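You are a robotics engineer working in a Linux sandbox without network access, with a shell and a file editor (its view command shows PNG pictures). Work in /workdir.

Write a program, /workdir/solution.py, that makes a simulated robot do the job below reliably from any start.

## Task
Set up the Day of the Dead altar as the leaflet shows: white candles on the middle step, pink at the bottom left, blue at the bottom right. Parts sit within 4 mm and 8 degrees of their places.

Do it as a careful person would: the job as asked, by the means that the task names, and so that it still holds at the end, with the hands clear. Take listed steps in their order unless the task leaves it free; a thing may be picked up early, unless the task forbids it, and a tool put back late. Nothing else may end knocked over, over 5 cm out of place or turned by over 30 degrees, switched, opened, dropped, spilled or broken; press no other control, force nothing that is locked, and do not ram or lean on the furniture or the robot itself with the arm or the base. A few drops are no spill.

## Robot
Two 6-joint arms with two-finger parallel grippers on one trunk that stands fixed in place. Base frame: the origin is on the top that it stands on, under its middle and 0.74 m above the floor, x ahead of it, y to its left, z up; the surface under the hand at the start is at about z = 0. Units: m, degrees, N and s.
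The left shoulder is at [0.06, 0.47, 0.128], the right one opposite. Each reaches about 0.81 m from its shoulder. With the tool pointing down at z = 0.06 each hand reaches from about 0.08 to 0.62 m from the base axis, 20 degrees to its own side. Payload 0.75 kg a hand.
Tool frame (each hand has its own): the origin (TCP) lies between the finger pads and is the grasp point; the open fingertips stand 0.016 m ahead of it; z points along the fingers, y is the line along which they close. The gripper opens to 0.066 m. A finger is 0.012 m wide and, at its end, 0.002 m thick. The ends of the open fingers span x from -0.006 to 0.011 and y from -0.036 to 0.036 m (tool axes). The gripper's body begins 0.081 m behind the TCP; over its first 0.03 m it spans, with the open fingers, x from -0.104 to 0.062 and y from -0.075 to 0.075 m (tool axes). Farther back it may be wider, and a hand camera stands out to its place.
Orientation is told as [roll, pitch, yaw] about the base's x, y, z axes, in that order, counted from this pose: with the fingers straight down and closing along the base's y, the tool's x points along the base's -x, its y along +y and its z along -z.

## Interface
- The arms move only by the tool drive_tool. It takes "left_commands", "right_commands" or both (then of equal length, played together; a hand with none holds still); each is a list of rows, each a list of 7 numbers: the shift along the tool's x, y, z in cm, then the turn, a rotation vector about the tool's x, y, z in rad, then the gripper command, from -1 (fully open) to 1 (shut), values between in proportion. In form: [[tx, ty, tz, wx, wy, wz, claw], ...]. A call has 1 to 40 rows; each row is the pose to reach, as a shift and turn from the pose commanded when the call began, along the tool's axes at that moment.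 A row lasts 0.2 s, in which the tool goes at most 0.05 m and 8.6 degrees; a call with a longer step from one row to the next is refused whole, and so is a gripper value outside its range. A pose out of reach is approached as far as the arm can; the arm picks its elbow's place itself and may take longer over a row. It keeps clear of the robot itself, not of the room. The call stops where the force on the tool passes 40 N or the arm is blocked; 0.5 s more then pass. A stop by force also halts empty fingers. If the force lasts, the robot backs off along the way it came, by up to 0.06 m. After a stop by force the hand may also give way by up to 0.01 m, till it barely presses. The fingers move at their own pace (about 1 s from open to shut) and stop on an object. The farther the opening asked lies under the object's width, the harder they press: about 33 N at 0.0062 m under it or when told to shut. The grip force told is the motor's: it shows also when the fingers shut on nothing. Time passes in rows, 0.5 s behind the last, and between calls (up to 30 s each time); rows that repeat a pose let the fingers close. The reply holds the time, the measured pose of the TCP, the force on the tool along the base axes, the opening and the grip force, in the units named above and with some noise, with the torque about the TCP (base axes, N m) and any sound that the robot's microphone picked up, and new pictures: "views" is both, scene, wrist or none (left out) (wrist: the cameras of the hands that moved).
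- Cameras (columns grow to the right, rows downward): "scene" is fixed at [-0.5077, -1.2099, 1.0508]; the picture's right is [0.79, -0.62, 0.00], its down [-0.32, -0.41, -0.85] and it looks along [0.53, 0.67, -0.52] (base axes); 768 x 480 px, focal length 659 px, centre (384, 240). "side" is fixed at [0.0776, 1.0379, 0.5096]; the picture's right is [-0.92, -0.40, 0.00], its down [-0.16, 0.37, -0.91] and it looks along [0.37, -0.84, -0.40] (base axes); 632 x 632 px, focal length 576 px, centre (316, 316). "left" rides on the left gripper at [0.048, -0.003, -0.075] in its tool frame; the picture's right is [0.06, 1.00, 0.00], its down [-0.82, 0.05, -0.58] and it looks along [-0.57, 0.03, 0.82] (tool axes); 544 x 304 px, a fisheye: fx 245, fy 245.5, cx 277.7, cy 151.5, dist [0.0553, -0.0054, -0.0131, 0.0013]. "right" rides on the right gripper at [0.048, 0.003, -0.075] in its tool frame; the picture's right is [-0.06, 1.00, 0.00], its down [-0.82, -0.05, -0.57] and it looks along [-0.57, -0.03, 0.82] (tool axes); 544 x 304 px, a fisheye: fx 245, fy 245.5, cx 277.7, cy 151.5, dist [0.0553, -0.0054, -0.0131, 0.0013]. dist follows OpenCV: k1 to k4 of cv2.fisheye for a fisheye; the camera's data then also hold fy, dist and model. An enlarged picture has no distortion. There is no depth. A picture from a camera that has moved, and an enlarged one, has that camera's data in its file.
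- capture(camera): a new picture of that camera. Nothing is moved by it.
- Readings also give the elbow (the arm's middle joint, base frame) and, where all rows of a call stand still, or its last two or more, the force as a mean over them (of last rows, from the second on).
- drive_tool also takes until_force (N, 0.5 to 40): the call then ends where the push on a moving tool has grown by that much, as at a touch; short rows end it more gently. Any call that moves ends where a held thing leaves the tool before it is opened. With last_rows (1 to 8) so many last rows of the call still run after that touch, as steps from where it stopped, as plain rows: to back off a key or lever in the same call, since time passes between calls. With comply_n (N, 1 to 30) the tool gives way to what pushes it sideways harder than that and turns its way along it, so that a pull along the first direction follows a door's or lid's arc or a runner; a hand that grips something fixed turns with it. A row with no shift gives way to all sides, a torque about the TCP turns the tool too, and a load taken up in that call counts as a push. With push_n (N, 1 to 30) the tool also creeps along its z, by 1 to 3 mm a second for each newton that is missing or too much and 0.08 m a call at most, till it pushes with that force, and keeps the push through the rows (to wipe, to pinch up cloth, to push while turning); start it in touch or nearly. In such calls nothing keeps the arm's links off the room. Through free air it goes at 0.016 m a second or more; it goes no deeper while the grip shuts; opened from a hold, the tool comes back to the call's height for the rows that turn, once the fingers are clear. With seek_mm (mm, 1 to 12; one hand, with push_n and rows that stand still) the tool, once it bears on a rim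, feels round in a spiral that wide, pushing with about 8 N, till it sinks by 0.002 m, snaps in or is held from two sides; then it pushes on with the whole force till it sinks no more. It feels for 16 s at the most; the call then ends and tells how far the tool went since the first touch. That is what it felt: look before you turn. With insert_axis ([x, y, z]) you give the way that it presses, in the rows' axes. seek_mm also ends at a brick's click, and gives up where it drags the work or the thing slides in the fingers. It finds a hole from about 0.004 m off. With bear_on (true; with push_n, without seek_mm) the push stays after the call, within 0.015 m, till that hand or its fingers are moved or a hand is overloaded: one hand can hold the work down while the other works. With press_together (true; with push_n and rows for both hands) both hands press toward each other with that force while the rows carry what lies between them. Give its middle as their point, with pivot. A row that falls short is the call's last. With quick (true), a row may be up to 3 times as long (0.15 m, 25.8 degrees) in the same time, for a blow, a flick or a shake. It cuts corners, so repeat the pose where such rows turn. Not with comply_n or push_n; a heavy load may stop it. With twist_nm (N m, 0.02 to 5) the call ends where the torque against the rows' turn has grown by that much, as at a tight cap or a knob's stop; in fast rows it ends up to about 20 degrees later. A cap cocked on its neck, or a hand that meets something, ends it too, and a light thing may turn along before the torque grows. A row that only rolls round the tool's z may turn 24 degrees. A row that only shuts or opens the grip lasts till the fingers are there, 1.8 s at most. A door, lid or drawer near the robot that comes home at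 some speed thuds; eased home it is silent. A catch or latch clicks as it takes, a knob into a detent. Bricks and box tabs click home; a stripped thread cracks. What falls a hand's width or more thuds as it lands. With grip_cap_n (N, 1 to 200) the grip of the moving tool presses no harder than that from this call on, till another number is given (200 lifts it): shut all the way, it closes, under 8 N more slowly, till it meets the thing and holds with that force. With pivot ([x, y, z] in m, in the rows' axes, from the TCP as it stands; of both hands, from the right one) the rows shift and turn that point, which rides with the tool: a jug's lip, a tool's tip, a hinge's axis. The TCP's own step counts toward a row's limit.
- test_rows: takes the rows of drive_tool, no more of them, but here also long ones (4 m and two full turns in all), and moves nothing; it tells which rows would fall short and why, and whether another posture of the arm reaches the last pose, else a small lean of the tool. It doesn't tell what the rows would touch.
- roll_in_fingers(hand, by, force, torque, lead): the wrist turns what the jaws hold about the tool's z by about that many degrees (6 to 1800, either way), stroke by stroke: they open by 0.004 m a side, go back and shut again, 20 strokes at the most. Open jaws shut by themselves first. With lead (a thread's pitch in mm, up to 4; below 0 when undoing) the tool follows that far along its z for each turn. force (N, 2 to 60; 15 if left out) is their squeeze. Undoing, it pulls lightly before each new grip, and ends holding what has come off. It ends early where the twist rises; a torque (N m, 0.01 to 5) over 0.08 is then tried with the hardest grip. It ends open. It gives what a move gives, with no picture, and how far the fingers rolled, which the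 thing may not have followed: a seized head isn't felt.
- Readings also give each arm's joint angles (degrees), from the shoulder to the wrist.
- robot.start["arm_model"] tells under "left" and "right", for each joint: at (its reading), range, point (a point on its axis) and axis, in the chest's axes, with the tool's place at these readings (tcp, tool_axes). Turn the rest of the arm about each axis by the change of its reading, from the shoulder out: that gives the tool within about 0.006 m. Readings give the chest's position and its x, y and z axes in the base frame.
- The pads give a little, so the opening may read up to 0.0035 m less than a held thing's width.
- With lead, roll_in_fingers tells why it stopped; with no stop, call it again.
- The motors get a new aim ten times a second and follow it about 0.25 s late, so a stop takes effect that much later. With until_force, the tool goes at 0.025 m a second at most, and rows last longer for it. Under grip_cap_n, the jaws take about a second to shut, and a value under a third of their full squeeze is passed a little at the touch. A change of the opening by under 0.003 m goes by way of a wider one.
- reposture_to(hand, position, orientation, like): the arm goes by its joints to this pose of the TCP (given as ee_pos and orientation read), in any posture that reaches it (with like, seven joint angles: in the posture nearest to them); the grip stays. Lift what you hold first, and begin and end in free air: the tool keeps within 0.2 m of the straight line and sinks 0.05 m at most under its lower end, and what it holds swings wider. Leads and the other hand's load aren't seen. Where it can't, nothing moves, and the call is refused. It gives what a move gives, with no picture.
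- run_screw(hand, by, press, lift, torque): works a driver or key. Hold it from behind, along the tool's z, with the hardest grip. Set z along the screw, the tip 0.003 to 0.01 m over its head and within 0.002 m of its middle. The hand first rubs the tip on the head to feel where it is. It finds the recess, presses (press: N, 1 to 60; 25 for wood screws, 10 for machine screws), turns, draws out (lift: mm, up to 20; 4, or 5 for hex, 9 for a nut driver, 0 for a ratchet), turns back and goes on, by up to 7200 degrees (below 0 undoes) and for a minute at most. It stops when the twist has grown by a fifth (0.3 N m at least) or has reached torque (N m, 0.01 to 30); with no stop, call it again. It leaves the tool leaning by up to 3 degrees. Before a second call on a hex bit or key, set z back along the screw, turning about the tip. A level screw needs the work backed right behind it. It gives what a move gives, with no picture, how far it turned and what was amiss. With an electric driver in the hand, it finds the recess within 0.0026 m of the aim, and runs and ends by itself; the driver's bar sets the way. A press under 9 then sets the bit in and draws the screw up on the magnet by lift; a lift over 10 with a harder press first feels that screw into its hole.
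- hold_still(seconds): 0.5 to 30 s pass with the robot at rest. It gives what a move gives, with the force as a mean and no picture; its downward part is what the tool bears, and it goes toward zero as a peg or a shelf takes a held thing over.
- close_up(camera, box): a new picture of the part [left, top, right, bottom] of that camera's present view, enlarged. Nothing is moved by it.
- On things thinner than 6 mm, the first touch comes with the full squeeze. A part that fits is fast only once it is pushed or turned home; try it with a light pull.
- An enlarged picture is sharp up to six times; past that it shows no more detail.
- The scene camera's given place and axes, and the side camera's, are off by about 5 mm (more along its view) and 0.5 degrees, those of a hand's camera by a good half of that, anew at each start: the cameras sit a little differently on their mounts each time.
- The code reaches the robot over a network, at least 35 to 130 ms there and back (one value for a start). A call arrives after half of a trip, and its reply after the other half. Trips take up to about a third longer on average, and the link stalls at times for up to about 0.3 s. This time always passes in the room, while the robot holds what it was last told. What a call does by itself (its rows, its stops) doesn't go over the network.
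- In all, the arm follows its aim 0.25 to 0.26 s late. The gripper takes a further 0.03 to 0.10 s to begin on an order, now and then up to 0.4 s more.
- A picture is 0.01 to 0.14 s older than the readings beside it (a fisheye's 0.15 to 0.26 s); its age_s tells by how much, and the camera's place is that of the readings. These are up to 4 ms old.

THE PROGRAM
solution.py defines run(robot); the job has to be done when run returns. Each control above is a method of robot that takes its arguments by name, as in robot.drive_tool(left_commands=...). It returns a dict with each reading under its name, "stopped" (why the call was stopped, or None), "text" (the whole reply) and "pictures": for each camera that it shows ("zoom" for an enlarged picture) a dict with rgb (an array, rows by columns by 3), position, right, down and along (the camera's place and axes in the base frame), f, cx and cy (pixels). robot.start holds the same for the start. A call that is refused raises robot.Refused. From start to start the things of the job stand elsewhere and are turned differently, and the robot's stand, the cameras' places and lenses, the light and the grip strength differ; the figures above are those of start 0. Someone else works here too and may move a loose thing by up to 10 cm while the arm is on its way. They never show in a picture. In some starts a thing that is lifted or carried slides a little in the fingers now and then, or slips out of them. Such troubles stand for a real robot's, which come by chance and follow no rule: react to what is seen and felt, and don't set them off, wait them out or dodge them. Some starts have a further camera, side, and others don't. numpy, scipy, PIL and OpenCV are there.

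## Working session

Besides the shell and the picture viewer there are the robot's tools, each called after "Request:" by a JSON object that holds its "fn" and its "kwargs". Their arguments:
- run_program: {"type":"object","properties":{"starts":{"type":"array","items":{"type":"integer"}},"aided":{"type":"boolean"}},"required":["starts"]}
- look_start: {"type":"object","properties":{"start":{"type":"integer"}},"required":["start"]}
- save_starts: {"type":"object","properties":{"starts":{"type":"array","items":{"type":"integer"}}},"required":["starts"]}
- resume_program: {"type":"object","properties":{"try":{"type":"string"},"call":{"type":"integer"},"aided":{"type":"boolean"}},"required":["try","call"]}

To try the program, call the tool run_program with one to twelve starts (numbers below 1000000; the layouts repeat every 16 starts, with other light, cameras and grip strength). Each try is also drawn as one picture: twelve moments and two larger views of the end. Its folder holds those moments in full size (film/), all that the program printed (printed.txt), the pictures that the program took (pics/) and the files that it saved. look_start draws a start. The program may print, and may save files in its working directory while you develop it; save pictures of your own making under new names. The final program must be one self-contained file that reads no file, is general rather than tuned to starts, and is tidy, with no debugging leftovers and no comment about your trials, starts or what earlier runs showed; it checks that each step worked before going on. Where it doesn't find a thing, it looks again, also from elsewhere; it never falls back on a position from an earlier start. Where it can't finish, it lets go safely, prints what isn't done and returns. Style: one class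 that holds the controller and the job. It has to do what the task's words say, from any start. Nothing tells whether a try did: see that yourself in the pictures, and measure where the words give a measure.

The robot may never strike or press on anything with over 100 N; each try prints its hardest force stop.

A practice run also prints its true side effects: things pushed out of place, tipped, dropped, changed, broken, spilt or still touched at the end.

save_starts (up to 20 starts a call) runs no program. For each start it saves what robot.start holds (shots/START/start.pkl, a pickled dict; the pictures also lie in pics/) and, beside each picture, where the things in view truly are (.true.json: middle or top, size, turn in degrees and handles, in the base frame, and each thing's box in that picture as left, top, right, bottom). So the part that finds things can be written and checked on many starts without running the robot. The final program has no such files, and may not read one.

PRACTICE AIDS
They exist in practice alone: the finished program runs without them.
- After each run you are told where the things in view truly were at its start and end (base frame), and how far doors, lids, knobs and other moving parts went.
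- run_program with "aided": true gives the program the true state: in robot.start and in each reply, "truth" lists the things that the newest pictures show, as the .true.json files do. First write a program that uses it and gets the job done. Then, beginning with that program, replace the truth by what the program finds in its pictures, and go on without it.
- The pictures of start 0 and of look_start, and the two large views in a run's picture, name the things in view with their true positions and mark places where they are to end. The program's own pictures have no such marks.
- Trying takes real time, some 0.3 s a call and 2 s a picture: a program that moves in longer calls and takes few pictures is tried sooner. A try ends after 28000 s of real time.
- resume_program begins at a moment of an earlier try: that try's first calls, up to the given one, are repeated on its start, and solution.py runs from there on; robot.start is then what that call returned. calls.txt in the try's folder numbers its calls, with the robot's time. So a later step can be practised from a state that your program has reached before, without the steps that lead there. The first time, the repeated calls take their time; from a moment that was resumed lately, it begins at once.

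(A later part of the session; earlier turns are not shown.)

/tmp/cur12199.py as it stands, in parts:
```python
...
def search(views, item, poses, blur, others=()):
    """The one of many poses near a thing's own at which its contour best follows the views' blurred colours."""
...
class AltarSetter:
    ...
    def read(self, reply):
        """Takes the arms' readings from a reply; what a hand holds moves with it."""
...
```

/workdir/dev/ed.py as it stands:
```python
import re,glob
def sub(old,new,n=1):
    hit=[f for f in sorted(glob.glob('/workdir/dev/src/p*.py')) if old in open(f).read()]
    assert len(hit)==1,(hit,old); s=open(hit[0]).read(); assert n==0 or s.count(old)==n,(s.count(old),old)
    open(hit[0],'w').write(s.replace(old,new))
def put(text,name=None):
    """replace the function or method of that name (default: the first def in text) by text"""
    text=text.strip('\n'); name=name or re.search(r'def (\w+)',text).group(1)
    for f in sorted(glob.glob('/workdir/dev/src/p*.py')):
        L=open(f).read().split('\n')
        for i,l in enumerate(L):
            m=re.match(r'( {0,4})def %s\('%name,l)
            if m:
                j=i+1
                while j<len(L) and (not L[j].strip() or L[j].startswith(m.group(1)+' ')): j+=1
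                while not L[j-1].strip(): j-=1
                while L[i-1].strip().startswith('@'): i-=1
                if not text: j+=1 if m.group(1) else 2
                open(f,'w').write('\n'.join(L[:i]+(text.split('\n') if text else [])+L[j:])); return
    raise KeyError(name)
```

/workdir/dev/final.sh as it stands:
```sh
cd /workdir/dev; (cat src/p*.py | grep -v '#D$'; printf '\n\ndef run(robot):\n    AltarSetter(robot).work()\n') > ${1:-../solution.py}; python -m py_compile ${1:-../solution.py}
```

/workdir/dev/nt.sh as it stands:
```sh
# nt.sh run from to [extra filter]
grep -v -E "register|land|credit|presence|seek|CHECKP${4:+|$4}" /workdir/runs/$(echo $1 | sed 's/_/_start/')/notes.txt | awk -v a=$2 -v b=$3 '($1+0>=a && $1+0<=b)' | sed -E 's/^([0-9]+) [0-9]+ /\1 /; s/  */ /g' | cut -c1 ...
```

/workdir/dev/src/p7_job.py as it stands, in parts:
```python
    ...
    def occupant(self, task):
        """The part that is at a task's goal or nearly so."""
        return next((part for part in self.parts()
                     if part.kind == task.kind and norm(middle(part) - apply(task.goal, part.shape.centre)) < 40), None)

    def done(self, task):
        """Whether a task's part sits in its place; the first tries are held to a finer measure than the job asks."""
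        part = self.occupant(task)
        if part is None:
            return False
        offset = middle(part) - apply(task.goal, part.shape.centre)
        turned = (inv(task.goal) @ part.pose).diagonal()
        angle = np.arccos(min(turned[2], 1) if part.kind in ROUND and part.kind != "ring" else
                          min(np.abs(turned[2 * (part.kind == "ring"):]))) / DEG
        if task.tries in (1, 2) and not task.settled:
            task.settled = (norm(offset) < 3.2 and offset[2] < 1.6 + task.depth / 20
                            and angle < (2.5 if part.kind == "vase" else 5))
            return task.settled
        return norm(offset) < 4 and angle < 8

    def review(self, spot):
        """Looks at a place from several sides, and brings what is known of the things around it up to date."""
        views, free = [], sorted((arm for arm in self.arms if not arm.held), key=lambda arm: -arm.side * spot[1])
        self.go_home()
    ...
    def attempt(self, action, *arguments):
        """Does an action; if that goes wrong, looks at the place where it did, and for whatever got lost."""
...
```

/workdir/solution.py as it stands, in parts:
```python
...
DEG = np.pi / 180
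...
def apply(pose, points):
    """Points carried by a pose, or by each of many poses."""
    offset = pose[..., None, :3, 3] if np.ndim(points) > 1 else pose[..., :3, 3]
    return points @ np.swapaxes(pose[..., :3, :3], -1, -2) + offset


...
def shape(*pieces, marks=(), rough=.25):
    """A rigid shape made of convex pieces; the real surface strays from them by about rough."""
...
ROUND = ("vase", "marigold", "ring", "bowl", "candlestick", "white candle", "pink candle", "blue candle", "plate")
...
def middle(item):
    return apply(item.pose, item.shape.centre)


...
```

```bash
cd /workdir/dev; sed -n '/    def anchor/,/^    # ---.* seeing/p' src/p*.py | sed -n 1,175p; python - <<'EOF'
import glob,re,numpy as np
np.set_printoptions(precision=1,suppress=True)
R=[]
for f in sorted(glob.glob('/workdir/runs/02[3468]_*/notes.txt')):
    L=open(f).read().split('\n'); v=lambda l:np.array(re.search(r'\[(.*?)\]',l).group(1).split(),float)
    P=[l for l in L if 'placed' in l and l.endswith('plate')]; T=[i for i,l in enumerate(L) if 'placed' in l and l.endswith('tamal')]
    if not P or not T: continue
    i=T[-1]; d=[l for l in L[:i] if 'dipped' in l][-1]; w=[l for l in L[:i] if ' width ' in l][-1].split()[-1]
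    re_=[l for l in L[i:] if 'recheck' in l and l.endswith('tamal')]
    p,t=v(P[-1])[:2],v(L[i])[:2]
    R.append((f[14:-10],p,t,v(d)[:2],v(re_[-1])[:2] if re_ else np.zeros(2),w))
for r in sorted(R,key=lambda r:-np.linalg.norm(r[2]-r[1]))[:16]: print(r[0],'plate',r[1],'tamal',r[2],'dip',r[3],'review',r[4],r[5],'rel %.1f'%np.linalg.norm(r[2]-r[1]))
for k,n in ((1,'plate'),(2,'tamal'),(3,'dip'),(4,'review')): x=np.array([r[k] for r in R]); print(n,len(x),x.mean(0),x.std(0))
x=np.array([r[2]-r[3] for r in R]); print('tamal-dip',x.mean(0),x.std(0))
EOF
```

```text
    def anchor(self, arm):
        """Commands the pose that the hand has, so that the commanded pose is known again."""
        arm.aim, arm.lead = arm.reading, np.zeros(6)
        arm.command = arm.reading - sag(arm.reading)
        pose = arm.shoulder @ forward(arm.command) @ DOWN
        angles = Rotation.from_matrix(pose[:3, :3]).as_euler("xyz", degrees=True)
        self.read(self.robot.reposture_to(hand=arm.name, position=(pose[:3, 3] / 1000).tolist(),
                                          orientation=angles.tolist()))

    def drive(self, arm, commands, **options):
        """Sends joint commands as rows, and makes sure that the arm followed and still has its load."""
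        for first in range(0, len(commands), 40):
            chunk = np.array(commands[first:first + 40])
            steps = untwist(inv(forward(arm.command)) @ forward(chunk))
            rows = np.c_[steps[:, :3] / 10, steps[:, 3:], np.full(len(steps), 1 - 2 * arm.opening / OPEN)]
            try:
                reply = self.robot.drive_tool(**{arm.name + "_commands": rows.tolist()}, **options)
            except self.robot.Refused:
                self.anchor(arm)
                raise
            arm.command = chunk[-1]
            self.read(reply)
            trouble, lag = reply["stopped"], untwist(inv(forward(arm.command)) @ forward(arm.reading))
            if arm.held and arm.width < max(arm.held_width - 9, .5):
                trouble = "the %s slipped out" % arm.held.kind
                self.things, arm.held = self.others(arm.held), None
            if "out of reach" in reply["text"] or norm(lag[:3]) > 45 or norm(lag[3:]) > 7 * DEG:
                trouble = trouble or "it did not follow"
            if trouble:
                self.spot = self.tool(arm)[:3, 3]
                self.anchor(arm)
                raise RuntimeError("the %s arm stopped: %s" % (arm.name, trouble))

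    def follow(self, arm, path, rest=2):
        """Takes the arm through joint angles, commanding ahead of them by its sag and friction."""
        commands = []
        for aim in path - arm.offsets:
            arm.lead = np.clip(arm.lead + 8 * (aim - arm.aim), -FRICTION, FRICTION)
            arm.aim = aim
            commands.append(aim - sag(aim) + arm.lead)
        self.drive(arm, commands + commands[-1:] * rest)

    def travel(self, arm, goal):
        """Goes to joint angles by a free way, slowing down at each bend and where it is narrow."""
        room = self.obstacles(arm), self.hand(arm)
        path, stops = [], self.route(arm, goal, room)
        for start, end in zip(stops, stops[1:]):
            line = np.linspace(start, end, 31)
            steps = untwist(inv(forward(line[:-1])) @ forward(line[1:]))
            angles = np.maximum(norm(steps[:, 3:], axis=1), np.abs(line[1] - start).max())
            rows = np.maximum(norm(steps[:, :3], axis=1) / 40, angles / (6.8 * DEG)) + 1e-3
            times = np.r_[0, np.cumsum(rows / np.clip(self.clearance(arm, line[1:], *room) / (SAFE + 5), .25, 1))]
            shares = np.interp(eased(int(times[-1]) + 4), times / times[-1], np.linspace(0, 1, len(line)))
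            path.append(start + np.outer(shares, end - start))
        self.follow(arm, np.vstack(path))

    def go_home(self):
        """Takes the empty hands up and out of the way."""
        for arm in sorted(self.arms, key=lambda arm: -self.tool(arm)[2, 3]):
            if not arm.held and effort(self.joints(arm) - HOME) > 30:
                self.travel(arm, HOME)
                self.anchor(arm)

    def glide(self, arm, *goals, pace=10):
        """Takes the tool straight from pose to pose, by about pace millimetres a row."""
        poses = [arm.base @ forward(arm.aim + arm.offsets)]
        for goal in goals:
            step = untwist(inv(poses[-1]) @ goal)
            rows = int(max(norm(step[:3]) / pace, norm(step[3:]) / (3 * DEG))) + 3
            poses += list(poses[-1] @ twist(np.outer(eased(rows), step)))
        self.follow(arm, np.clip(self.reach(arm, np.array(poses[1:]))[0], JOINT_LOW - RESERVE, JOINT_HIGH + RESERVE))

    def nudge(self, arm, steps):
        """Adds steps to the joint commands, and takes the pose that comes of it as the aim."""
        self.drive(arm, arm.command + steps)
        arm.aim = arm.reading
        arm.lead = np.clip(arm.command - arm.reading + sag(arm.reading), -FRICTION, FRICTION)

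    def land(self, arm, points, places, depth, tolerance):
        """Brings points of the tool, which hover over their places, down through them to a depth.

        The other joints are nudged till the shoulder alone can do it; their friction then keeps the tool on its line.
        """
        for lenience in (1, 1, 1, 1, 1.2, 1.4, 1.6, 1.8, 2, 2.3, 2.6, 3, np.inf):
            spots = apply(arm.base @ forward(self.joints(arm) + np.vstack([np.diag(FRICTION), np.zeros(6)])), points)
            swing, offsets = spots[1] - spots[-1], places - spots
            misses = offsets - swing * offsets[..., 2:] / swing[:, 2:]
            worst = norm(misses[-1], axis=1).max()
            self.log("   land", misses[-1][:, :2].ravel(), offsets[-1][:, 2])  #D
            if worst < tolerance * lenience:
                break
            rates = (misses[-1] - misses[:-1]).reshape(6, -1).T
            step = FRICTION * np.linalg.lstsq(rates, misses[-1].ravel(), rcond=.03)[0] * min(.7, 1 / worst)
            self.nudge(arm, [step, step])
        angle = FRICTION[1] * (offsets[-1, :, 2].mean() - depth) / swing[:, 2].mean()
        slack = FRICTION - (arm.command - arm.reading + sag(arm.reading))
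        self.nudge(arm, np.outer(slack[1] + angle * np.r_[eased(5), 1, 1], np.eye(6)[1]))

    def set_jaws(self, arm, opening, **options):
        """Opens or shuts the fingers while the arm stays where it is, without pushing."""
        arm.opening, arm.aim, arm.lead = opening, arm.reading, np.zeros(6)
        self.drive(arm, [arm.aim - sag(arm.aim)] * 7, **options)

    # -------------------------------------------------------------- seeing
028_start102 plate [ 0.6 -1. ] tamal [-0.2  2.7] dip [0.5 0.7] review [-0.1  0.7] 34 rel 3.8
024_start80 plate [0.6 0. ] tamal [ 0.2 -2.7] dip [-0.2  0.5] review [-0.2  0.1] 50 rel 2.8
028_start96 plate [1.2 0.1] tamal [0.1 2.5] dip [0.1 0.9] review [-0.7  0.9] 50 rel 2.6
023_start70 plate [1.2 0.2] tamal [-1.1  0.8] dip [1.3 1.1] review [0.  0.4] 50 rel 2.4
026_start94 plate [1.  0.1] tamal [-0.5  1.6] dip [1.1 1.2] review [ 0.2 -0.2] 34 rel 2.1
024_start74 plate [0.7 0.3] tamal [-0.3  2. ] dip [-0.4  1.6] review [0.4 0.7] 34 rel 2.0
023_start63 plate [0.8 0.2] tamal [0.1 2.1] dip [0.2 1.1] review [0.1 0.1] 34 rel 2.0
026_start86 plate [-0.3  0.2] tamal [-1.7  1.6] dip [-0.1  1.7] review [-0.1 -0.1] 34 rel 2.0
028_start100 plate [0.2 0.1] tamal [ 1.4 -1.4] dip [0.4 0.4] review [-0.1  0.3] 50 rel 1.9
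028_start103 plate [ 0.3 -0.1] tamal [0.2 1.7] dip [-0.   1.7] review [0.3 0.3] 34 rel 1.9
026_start85 plate [1.2 0.8] tamal [-0.1  1.9] dip [0.8 2.7] review [-0.1  0.3] 34 rel 1.7
026_start92 plate [0.5 0.1] tamal [-1.1 -0.4] dip [-0.2  0.1] review [-0.5  0.3] 50 rel 1.6
026_start91 plate [0.2 1.3] tamal [-0.9  0.1] dip [-1.1 -0.1] review [ 0.3 -0.1] 34 rel 1.6
028_start101 plate [-0.7  1.8] tamal [-1.4  0.4] dip [-1.3  0.9] review [0.1 0.5] 34 rel 1.5
024_start81 plate [ 0.4 -0.2] tamal [0.5 1.3] dip [0.3 0.9] review [0.2 0.4] 34 rel 1.5
023_start66 plate [0.5 0.2] tamal [ 0.7 -1.2] dip [0.1 1.3] review [-0.5 -0. ] 50 rel 1.5
plate 48 [0.6 0.2] [0.5 0.7]
tamal 48 [0.5 0.5] [0.9 1.1]
dip 48 [0.3 0.7] [0.7 1. ]
review 48 [0.1 0.3] [0.3 0.3]
tamal-dip [ 0.1 -0.2] [0.7 0.9]
```

```bash
cd /workdir/dev; cp ../solution.py final_v1.py; python - <<'EOF'
from ed import *
put('''
    def done(self, task):
        """Whether a task's part sits in its place; the first tries are held to a finer measure than the job asks."""
        part, base = self.occupant(task), task.base and self.occupant(task.base)
        if part is None:
            return False
        offset = middle(part) - apply(task.goal, part.shape.centre)
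        distance, turned = norm(offset), (inv(task.goal) @ part.pose).diagonal()
        if base and part.kind == "tamal":  # no hollow centres it, so it is measured from its plate too, with a margin
            distance = max(distance, norm((offset - (base.pose - task.base.goal)[:3, 3])[:2])) + .6
        angle = np.arccos(min(turned[2], 1) if part.kind in ROUND and part.kind != "ring" else
                          min(np.abs(turned[2 * (part.kind == "ring"):]))) / DEG
        if task.tries in (1, 2) and not task.settled:
            task.settled = (distance < 3.2 and offset[2] < 1.6 + task.depth / 20
                            and angle < (2.5 if part.kind == "vase" else 5))
            return task.settled
        return distance < 4 and angle < 8
''')
EOF
diff src/p7_job.py src_028/p7_job.py; cat build.sh; for s in 028_start102 028_start96 028_start104 028_start100 024_start80; do ls /workdir/runs/$s | grep state | sort -V | tail -3 | tr '\n' ' '; echo; done
```

```text
88c88
<         part, base = self.occupant(task), task.base and self.occupant(task.base)
---
>         part = self.occupant(task)
92,94c92
<         distance, turned = norm(offset), (inv(task.goal) @ part.pose).diagonal()
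<         if base and part.kind == "tamal":  # no hollow centres it, so it is measured from its plate too, with a margin
<             distance = max(distance, norm((offset - (base.pose - task.base.goal)[:3, 3])[:2])) + .6
---
>         turned = (inv(task.goal) @ part.pose).diagonal()
98c96
<             task.settled = (distance < 3.2 and offset[2] < 1.6 + task.depth / 20
---
>             task.settled = (norm(offset) < 3.2 and offset[2] < 1.6 + task.depth / 20
101c99
<         return distance < 4 and angle < 8
---
>         return norm(offset) < 4 and angle < 8
209,210c207
<         except self.troubles:
<             trouble = __import__("sys").exception()  #D
---
>         except self.troubles as trouble:
254,255c251,252
<         pending = (task for task in self.tasks if not self.done(task) and task.tries < PATIENCE)
<         return next((task for task in pending if not task.base or self.done(task.base)), None)
---
>         return next((task for task in self.tasks
>                      if not self.done(task) and task.tries < PATIENCE and (not task.base or self.done(task.base))), None)
cd /workdir/dev; cat src/p*.py tail.py > ../solution.py; echo "_RESUME = '$1'; _DROPS = ${DROPS:-0}; _HOOK = '''$2
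'''" >> ../solution.py; python -m py_compile ../solution.py
state441.pkl state463.pkl state479.pkl 
state415.pkl state436.pkl state451.pkl 
state419.pkl state440.pkl state458.pkl 
state464.pkl state489.pkl state508.pkl 
state451.pkl state476.pkl state491.pkl 
```

```bash
cd /workdir/dev; cat tail.py | head -90; sh build.sh /workdir/runs/028_start102/state479.pkl 'A.tasks[-1].settled=False'
```

```text
import pickle as _pickle, time as _time, traceback as _tb, os as _os
np.set_printoptions(precision=2, suppress=True, linewidth=220)


class _Pickler(_pickle.Pickler):
    def persistent_id(self, o):
        if isinstance(o, Record):
            for k, v in SHAPES.items():
                if v is o: return k


class _Unpickler(_pickle.Unpickler):
    def persistent_load(self, k): return SHAPES[k]


class _Proxy:
    def __init__(self, robot):
        self._r = robot; self.Refused = robot.Refused; self.start = robot.start; self.t = 0; self.notes = open('notes.txt', 'w'); self.snaps = open('snap.pkl', 'wb')
        self._f = open('log.pkl', 'wb'); self._put('start', {}, robot.start); self.fuse = 1e9; self.rng = np.random.default_rng(sum(int(p['rgb'].sum()) for p in (robot.start.get('pictures') or {}).values())); self.n = 0; self.truth = robot.start.get('truth')

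    def _put(self, name, kw, reply):
        r = dict(reply)
        if r.get('pictures'):
            r['pictures'] = {k: dict(p, rgb=cv2.imencode('.jpg', np.ascontiguousarray(p['rgb']), [cv2.IMWRITE_JPEG_QUALITY, 97, cv2.IMWRITE_JPEG_SAMPLING_FACTOR, cv2.IMWRITE_JPEG_SAMPLING_FACTOR_444])[1]) for k, p in r['pictures'].items()}
        _pickle.dump((name, kw, r), self._f); self._f.flush()

    def note(self, A, *a):
        words = []; views = part = None; self.A = A
        if a[0] == '  width':
            self.fuse = self.rng.integers(10, 45) if self.rng.random() < _DROPS and not any(arm.held for arm in A.arms) else 1e9
        if a[0] == '  measure': self.fuse = 1e9
        for x in a:
            if isinstance(x, list) and x and hasattr(x[0], 'rgb'): views = x
            elif isinstance(x, Record): part = x
            else: words.append('%.2f' % x if isinstance(x, float) else str(x))
        print(self.n, '%.0f' % self.t, *words, file=self.notes, flush=True)
        slim = lambda V, keep: [Record(**{**vars(v), 'robot': None, 'depths': {}, **({} if keep else {'rgb': None})}) for v in V]
        if views:
            arms = [{k: v for k, v in vars(arm).items() if k != 'sightings'} for arm in A.arms]
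            _Pickler(self.snaps).dump(dict(n=self.n, words=words, views=slim(views, 0), part=part, things=A.things, arms=arms, altar=A.altar, table=A.table)); self.snaps.flush()
        if a[0] == 'CHECKPOINT':
            with open('state%d.pkl' % self.n, 'wb') as f:
                _Pickler(f).dump({**vars(A), 'robot': None, 'troubles': (RuntimeError, LookupError, ValueError), 'views': [], 'cameras': {k: Record(**{**vars(c), 'lens': dict(c.lens, rgb=c.lens['rgb'][..., :0])}) for k, c in A.cameras.items()}})

    def __getattr__(self, name):
        def call(**kw):
            cut = False
            if name == 'drive_tool' and self.fuse < 1e3:
                for arm in self.A.arms:
                    rows = kw.get(arm.name + '_commands')
                    if arm.held and rows:
                        if self.fuse < len(rows):
                            rows = rows[:min(self.fuse + 1, 32)]; cut = True; print(self.n, 'INJECT', arm.held.kind, file=self.notes)
                            kw[arm.name + '_commands'] = rows + [rows[-1][:6] + [-1]] * 4 + [rows[-1]] * 4; self.fuse = 1e9
                        self.fuse -= len(rows)
            try:
                r = getattr(self._r, name)(**kw)
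                if cut: r['stopped'] = 'the held thing left the tool'
            except self.Refused as e:
                self._put(name, kw, {'refused': str(e)}); self.n += 1
                raise
            self._put(name, kw, r); self.n += 1; self.t = r.get('time', self.t)
            head = r['text'].split('\n')[0]
            if name == 'drive_tool' and (not head.startswith('time') or 'sound' in r['text']): print(self.n, '  !!', r['text'].split('time:')[0][:300].strip(), [l for l in r['text'].split('\n') if 'sound' in l], file=self.notes)
            return r
        return call


def run(robot):
    t = _time.time(); cv2.setNumThreads(1); proxy = _Proxy(robot)
    try:
        if _RESUME:
            A = AltarSetter.__new__(AltarSetter); vars(A).update(_Unpickler(open(_RESUME, 'rb')).load()); A.robot = proxy; A.troubles += (robot.Refused,)
            exec(_HOOK, {**globals(), 'A': A})
            A.carry_on()
        else:
            AltarSetter(proxy).work()
    except Exception:
        print(_tb.format_exc()); print('CRASH', _tb.format_exc(), file=proxy.notes, flush=True)
    print('real %.0f cpu %.0f' % (_time.time() - t, _time.process_time()))
```

Request:
{"fn": "resume_program", "kwargs": {"try": "028_start102", "call": 479, "aided": true}}

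```text
start 102: the program ran to its end; ended at 1315 s after 27 calls; force stops 0; side effects: none; picture: runs/031_start102/film.png
truly, at the start (base frame, m): wooden cross middle [0.445, -0.205, 0.084], turned -90.0 degrees; clay candlestick middle [0.272, 0.311, 0.022], turned -108.0 degrees; altar candle middle [0.37, -0.13, 0.052], turned -90.0 degrees; clay candlestick middle [0.061, 0.229, 0.022], turned 111.0 degrees; altar candle middle [0.37, -0.23, 0.052], turned -90.0 degrees; clay candlestick middle [0.493, 0.129, 0.022], turned -88.0 degrees; altar candle middle [0.37, -0.28, 0.052], turned -90.0 degrees; clay candlestick middle [0.268, 0.415, 0.022], turned -34.0 degrees; altar candle middle [0.37, -0.18, 0.052], turned -90.0 degrees; bud vase middle [0.276, 0.489, 0.029], turned -106.0 degrees; paper marigold middle [0.577, 0.039, 0.013], turned 144.0 degrees; bud vase middle [0.349, 0.352, 0.029], turned -18.0 degrees; paper marigold middle [0.632, -0.229, 0.014], turned 61.0 degrees; cane arch middle [0.45, 0.466, 0.117], turned -91.0 degrees; vine ring middle [0.511, 0.206, 0.008], turned -88.0 degrees; gourd bowl middle [0.197, -0.238, 0.021], turned 176.0 degrees
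truly, at the end (base frame, m): wooden cross middle [0.41, 0.12, 0.136], turned 90.0 degrees; clay candlestick middle [0.326, 0.215, 0.081], turned -106.0 degrees; altar candle middle [0.326, 0.215, 0.127], turned -105.0 degrees; clay candlestick middle [0.231, 0.255, 0.049], turned 154.0 degrees; altar candle middle [0.326, 0.025, 0.127], turned -105.0 degrees; clay candlestick middle [0.326, 0.024, 0.081], turned -131.0 degrees; altar candle middle [0.231, 0.256, 0.095], turned -150.0 degrees; clay candlestick middle [0.229, -0.014, 0.049], turned -96.0 degrees; altar candle middle [0.23, -0.014, 0.095], turned -59.0 degrees; bud vase middle [0.403, 0.189, 0.12], turned -2.0 degrees; paper marigold middle [0.404, 0.189, 0.157], turned 120.0 degrees; bud vase middle [0.403, 0.049, 0.12], turned 88.0 degrees; paper marigold middle [0.403, 0.049, 0.157], turned 31.0 degrees; cane arch middle [0.44, 0.12, 0.169], turned -90.0 degrees; vine ring middle [0.326, 0.122, 0.067], turned 77.0 degrees; gourd bowl middle [0.326, 0.122, 0.088], turned -93.0 degrees
real 48 cpu 5
```

```bash
cd /workdir/dev; sh nt.sh 031_102 0 30 'recheck.*(arch|marigold|cross|candle|bowl)'; grep -n CHECKPOINT -B3 -A8 src/p7_job.py | sed -n 1,30p
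cat > /tmp/hook.txt <<'EOF'
T=A.tasks[-1]
for k in range(5):
    T.settled=False; T.tries=2; A.whim=1
    A.attempt(A.advance,T)
EOF
sh build.sh /workdir/runs/028_start96/state451.pkl "$(cat /tmp/hook.txt)"
```

```text
0 move tamal right -19.81 [231.36 121.64 49.38] to [231.61 118.91 37. ] tilt 30.00 open 50
3 before grasp 0.92 [-0.27 0.4 0.39] [ 0.02 -0.04 0.05] [0.92] tamal
4 at grasp [ 0.69 0.04 -0.03 0.06 0.11 0.25]
5 width 32.70 34
9 measure 0.82 [-0.19 0. 0.45 0.05 -1.98 0.18] [0.82]
11 dipped -2.74 [-0.54 -2.12 -1.74]
15 placed 0.94 [-0.52 -2.01 0.53] [-0.52 0.14 -0.22] [0.94] tamal
27 recheck 0.89 [ 0.16 -0.36 -0.09] [ 0.03 -0.08 0.02] [0.89] tamal
27 UNDONE []
235-        """Does the whole job, leaves the hands empty and clear, and tells what is not done."""
236-        try:
237-            self.survey()
238:            self.log("CHECKPOINT")  #D
239-            for self.whim in range(3):
240-                self.clear_back()
241-            self.carry_on()
242-        except self.troubles as trouble:
243-            print("Stopped:", trouble)
244-            self.log("CRASH", __import__("traceback").format_exc())  #D
245-        for arm in self.arms:
246-            with suppress(*self.troubles):
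--
257-    def carry_on(self):
258-        """Works through the leaflet's steps, and looks the whole altar over at the end."""
259-        while task := self.next_task():
260:            self.log("CHECKPOINT")  #D
261-            self.whim = min(task.tries, 3)
262-            task.tries += 1
263-            self.attempt(self.advance, task)
264-            if not self.next_task():
265:                self.log("CHECKPOINT", "final")  #D
266-                self.attempt(self.review, middle(self.altar) + 50 * UP)
267-        self.log("UNDONE", [task.kind for task in self.tasks if not self.done(task)])  #D
```

Request:
{"fn": "resume_program", "kwargs": {"try": "028_start96", "call": 451, "aided": true}}

```text
start 96: the program ran to its end; ended at 1263 s after 77 calls; force stops 0; side effects: none; picture: runs/032_start96/film.png
truly, at the start (base frame, m): wooden cross middle [0.46, -0.274, 0.084], turned -62.0 degrees; clay candlestick middle [0.356, 0.316, 0.022], turned 100.0 degrees; altar candle middle [0.359, -0.242, 0.052], turned -62.0 degrees; clay candlestick middle [0.117, 0.228, 0.022], turned 128.0 degrees; altar candle middle [0.405, -0.331, 0.052], turned -62.0 degrees; clay candlestick middle [0.297, 0.457, 0.022], turned -173.0 degrees; altar candle middle [0.429, -0.375, 0.052], turned -62.0 degrees; clay candlestick middle [0.199, 0.293, 0.022], turned 178.0 degrees; altar candle middle [0.382, -0.287, 0.052], turned -62.0 degrees; bud vase middle [0.293, 0.538, 0.029], turned 17.0 degrees; paper marigold middle [0.536, -0.383, 0.013], turned 163.0 degrees; bud vase middle [0.407, 0.502, 0.029], turned -172.0 degrees; paper marigold middle [0.666, -0.046, 0.014], turned 90.0 degrees; cane arch middle [0.507, 0.428, 0.117], turned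 -91.0 degrees; vine ring middle [0.6, 0.125, 0.008], turned 144.0 degrees; gourd bowl middle [0.212, -0.315, 0.021], turned 22.0 degrees
truly, at the end (base frame, m): wooden cross middle [0.46, 0.07, 0.136], turned 90.0 degrees; clay candlestick middle [0.377, 0.164, 0.081], turned 56.0 degrees; altar candle middle [0.377, 0.164, 0.127], turned 47.0 degrees; clay candlestick middle [0.28, 0.205, 0.049], turned 158.0 degrees; altar candle middle [0.376, -0.024, 0.127], turned 46.0 degrees; clay candlestick middle [0.375, -0.025, 0.081], turned -6.0 degrees; altar candle middle [0.28, 0.206, 0.095], turned -99.0 degrees; clay candlestick middle [0.28, -0.065, 0.049], turned 149.0 degrees; altar candle middle [0.28, -0.065, 0.095], turned -27.0 degrees; bud vase middle [0.453, 0.139, 0.12], turned 110.0 degrees; paper marigold middle [0.452, 0.14, 0.157], turned -174.0 degrees; bud vase middle [0.453, -0.001, 0.12], turned -97.0 degrees; paper marigold middle [0.452, 0.0, 0.157], turned 65.0 degrees; cane arch middle [0.49, 0.069, 0.169], turned -90.0 degrees; vine ring middle [0.376, 0.07, 0.067], turned -171.0 degrees; gourd bowl middle [0.376, 0.07, 0.088], turned 127.0 degrees
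real 116 cpu 6
```

```bash
cd /workdir/dev; sh nt.sh 032_96 0 99 'recheck.*(arch|marigold|cross|candle|bowl)|grasp|width|measure'; ls /workdir/runs/028_start104/state458.pkl; sh build.sh /workdir/runs/028_start104/state458.pkl "$(cat /tmp/hook.txt)"
```

```text
0 move tamal left -20.19 [277.54 73.76 48.11] to [277.47 71.28 37. ] tilt 30.00 open 50
13 dipped -2.45 [ 0.28 0.68 -1.45]
17 placed 0.91 [1.67 0.16 0.44] [-0.26 0.1 1.05] [0.91] tamal
17 move tamal left -20.80 [279.13 71.45 49.44] to [277.47 71.28 37. ] tilt 30.00 open 50
28 dipped -1.21 [-0. 0.39 -0.21]
32 placed 0.91 [0.5 1.01 0.56] [ 0.02 -0.02 -0.06] [0.91] tamal
32 move tamal right -17.85 [277.97 72.29 49.56] to [277.47 71.28 37. ] tilt 30.00 open 50
43 dipped -0.54 [-0.46 0.18 0.46]
47 placed 0.94 [-0.02 0.21 0.45] [ 0.14 0.04 -0.08] [0.94] tamal
47 move tamal left -19.68 [277.45 71.49 49.45] to [277.47 71.28 37. ] tilt 30.00 open 50
58 dipped -3.85 [ 0.9 1.1 -2.85]
62 placed 0.90 [1.05 0.94 0.48] [ 0.08 0.01 -0.51] [0.9] tamal
62 move tamal right -19.79 [278.52 72.22 49.48] to [277.47 71.28 37. ] tilt 30.00 open 50
73 dipped -0.34 [ 0.32 -0.11 0.66]
77 placed 0.94 [ 0.49 -0.01 0.4 ] [ 0.22 -0.09 -0.26] [0.94] tamal
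77 UNDONE []
/workdir/runs/028_start104/state458.pkl
```

Request:
{"fn": "resume_program", "kwargs": {"try": "028_start104", "call": 458, "aided": true}}

```text
start 104: the program ran to its end; ended at 1366 s after 95 calls; force stops 0; side effects: none; picture: runs/033_start104/film.png
truly, at the start (base frame, m): wooden cross middle [0.325, -0.227, 0.084], turned -91.0 degrees; clay candlestick middle [0.206, 0.492, 0.022], turned -169.0 degrees; altar candle middle [0.251, -0.151, 0.052], turned -91.0 degrees; clay candlestick middle [-0.052, 0.313, 0.022], turned 155.0 degrees; altar candle middle [0.249, -0.251, 0.052], turned -91.0 degrees; clay candlestick middle [0.408, 0.177, 0.022], turned 48.0 degrees; altar candle middle [0.248, -0.301, 0.052], turned -91.0 degrees; clay candlestick middle [0.268, 0.62, 0.022], turned -179.0 degrees; altar candle middle [0.25, -0.201, 0.052], turned -91.0 degrees; bud vase middle [0.186, 0.6, 0.029], turned 141.0 degrees; paper marigold middle [0.448, -0.203, 0.014], turned -3.0 degrees; bud vase middle [0.134, 0.347, 0.029], turned 178.0 degrees; paper marigold middle [0.488, 0.037, 0.014], turned 86.0 degrees; cane arch middle [0.367, 0.498, 0.117], turned -90.0 degrees; vine ring middle [0.256, 0.411, 0.008], turned -107.0 degrees; gourd bowl middle [0.106, -0.259, 0.021], turned 68.0 degrees
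truly, at the end (base frame, m): wooden cross middle [0.31, 0.12, 0.136], turned 90.0 degrees; clay candlestick middle [0.13, 0.255, 0.049], turned 86.0 degrees; altar candle middle [0.225, 0.214, 0.127], turned -73.0 degrees; clay candlestick middle [0.129, -0.015, 0.049], turned -163.0 degrees; altar candle middle [0.225, 0.025, 0.127], turned -89.0 degrees; clay candlestick middle [0.225, 0.025, 0.081], turned -135.0 degrees; altar candle middle [0.13, 0.256, 0.095], turned -111.0 degrees; clay candlestick middle [0.224, 0.215, 0.081], turned 16.0 degrees; altar candle middle [0.129, -0.014, 0.095], turned -72.0 degrees; bud vase middle [0.303, 0.19, 0.12], turned -145.0 degrees; paper marigold middle [0.302, 0.19, 0.157], turned 65.0 degrees; bud vase middle [0.302, 0.051, 0.12], turned 78.0 degrees; paper marigold middle [0.302, 0.051, 0.157], turned 64.0 degrees; cane arch middle [0.34, 0.12, 0.169], turned -90.0 degrees; vine ring middle [0.227, 0.12, 0.067], turned 117.0 degrees; gourd bowl middle [0.227, 0.12, 0.088], turned -174.0 degrees
real 123 cpu 7
```

```bash
cd /workdir/dev; sh nt.sh 033_104 0 99 'recheck.*(arch|marigold|cross|candle|bowl)|width|measure'
```

```text
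0 move tamal right -20.07 [136.27 119.04 49.5 ] to [133.99 119.48 37. ] tilt 30.00 open 50
3 before grasp 0.89 [0.14 0.15 0.04] [-0.17 -0.03 -0.46] [0.89] tamal
4 at grasp [ 0.95 0.5 0.73 -0.13 0.26 -0.21]
14 dipped -1.10 [ 1.64 0.65 -0.1 ]
18 placed 0.93 [ 1.84 -0.02 0.81] [-0.17 -0.04 0.25] [0.93] tamal
18 move tamal right -21.02 [135.83 119.46 49.81] to [133.99 119.48 37. ] tilt 30.00 open 50
21 before grasp 0.92 [-0.06 0.03 -0.21] [-0.14 -0.1 0.08] [0.92] tamal
22 at grasp [-0.04 -0.15 0.29 -0.03 0.13 0.2 ]
33 dipped -0.43 [1.62 1.48 0.57]
37 placed 0.93 [1.79 1.81 0.64] [ 0.04 -0.07 -0.17] [0.93] tamal
37 move tamal right -21.15 [135.78 121.28 49.64] to [133.99 119.48 37. ] tilt 30.00 open 50
40 before grasp 0.92 [-0.08 -0.1 0.08] [-0.02 -0. -0.16] [0.92] tamal
41 at grasp [ 1.41 0.68 0.21 -0.1 0.15 -0.07]
53 dipped -0.56 [2.02 1.28 0.44]
57 placed 0.91 [2.12 0.83 0.85] [-0.13 0.04 0.25] [0.91] tamal
57 move tamal right -21.86 [136.11 120.3 49.85] to [133.99 119.48 37. ] tilt 30.00 open 50
60 before grasp 0.90 [-0.02 0.16 -0.01] [-0.1 -0.03 0.1 ] [0.9] tamal
61 at grasp [ 0.27 0.45 -0.5 -0.14 -0.28 -0.23]
72 dipped -0.57 [0.85 1.1 0.43]
76 placed 0.93 [1.14 0.86 0.47] [-0.09 -0.05 -0.14] [0.93] tamal
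76 move tamal right -21.55 [135.13 120.34 49.47] to [133.99 119.48 37. ] tilt 30.00 open 50
79 before grasp 0.90 [-0.09 -0. -0.14] [-0.19 -0.09 0.43] [0.9] tamal
80 at grasp [ 0.45 0.77 -0.28 -0.13 0.17 -0.18]
91 dipped -0.62 [1.39 1.31 0.38]
95 placed 0.94 [1.54 1.35 0.68] [-0.1 -0.02 0.2 ] [0.94] tamal
95 UNDONE []
```

```bash
cd /workdir/dev; python - <<'EOF'
from ed import *
sub('''        except self.troubles:
            trouble = __import__("sys").exception()  #D
''','''        except self.troubles as trouble:
            print("Setback:", trouble)
''')
EOF
sh final.sh; awk 'length>120' ../solution.py | wc -l; grep -n '#D\|self\.log\|open(\|pickle\|truth\|print(' ../solution.py; diff final_v1.py ../solution.py; cp ../solution.py final_v2.py
```

```text
0
1732:            print("Setback:", trouble)
1763:            print("Stopped:", trouble)
1769:        print("Not done: " + ", ".join(undone) if undone else "The altar is set up.")
1614c1614
<         part = self.occupant(task)
---
>         part, base = self.occupant(task), task.base and self.occupant(task.base)
1618c1618,1620
<         turned = (inv(task.goal) @ part.pose).diagonal()
---
>         distance, turned = norm(offset), (inv(task.goal) @ part.pose).diagonal()
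>         if base and part.kind == "tamal":  # no hollow centres it, so it is measured from its plate too, with a margin
>             distance = max(distance, norm((offset - (base.pose - task.base.goal)[:3, 3])[:2])) + .6
1622c1624
<             task.settled = (norm(offset) < 3.2 and offset[2] < 1.6 + task.depth / 20
---
>             task.settled = (distance < 3.2 and offset[2] < 1.6 + task.depth / 20
1625c1627
<         return norm(offset) < 4 and angle < 8
---
>         return distance < 4 and angle < 8
1729c1731,1732
<         except self.troubles:
---
>         except self.troubles as trouble:
>             print("Setback:", trouble)
```

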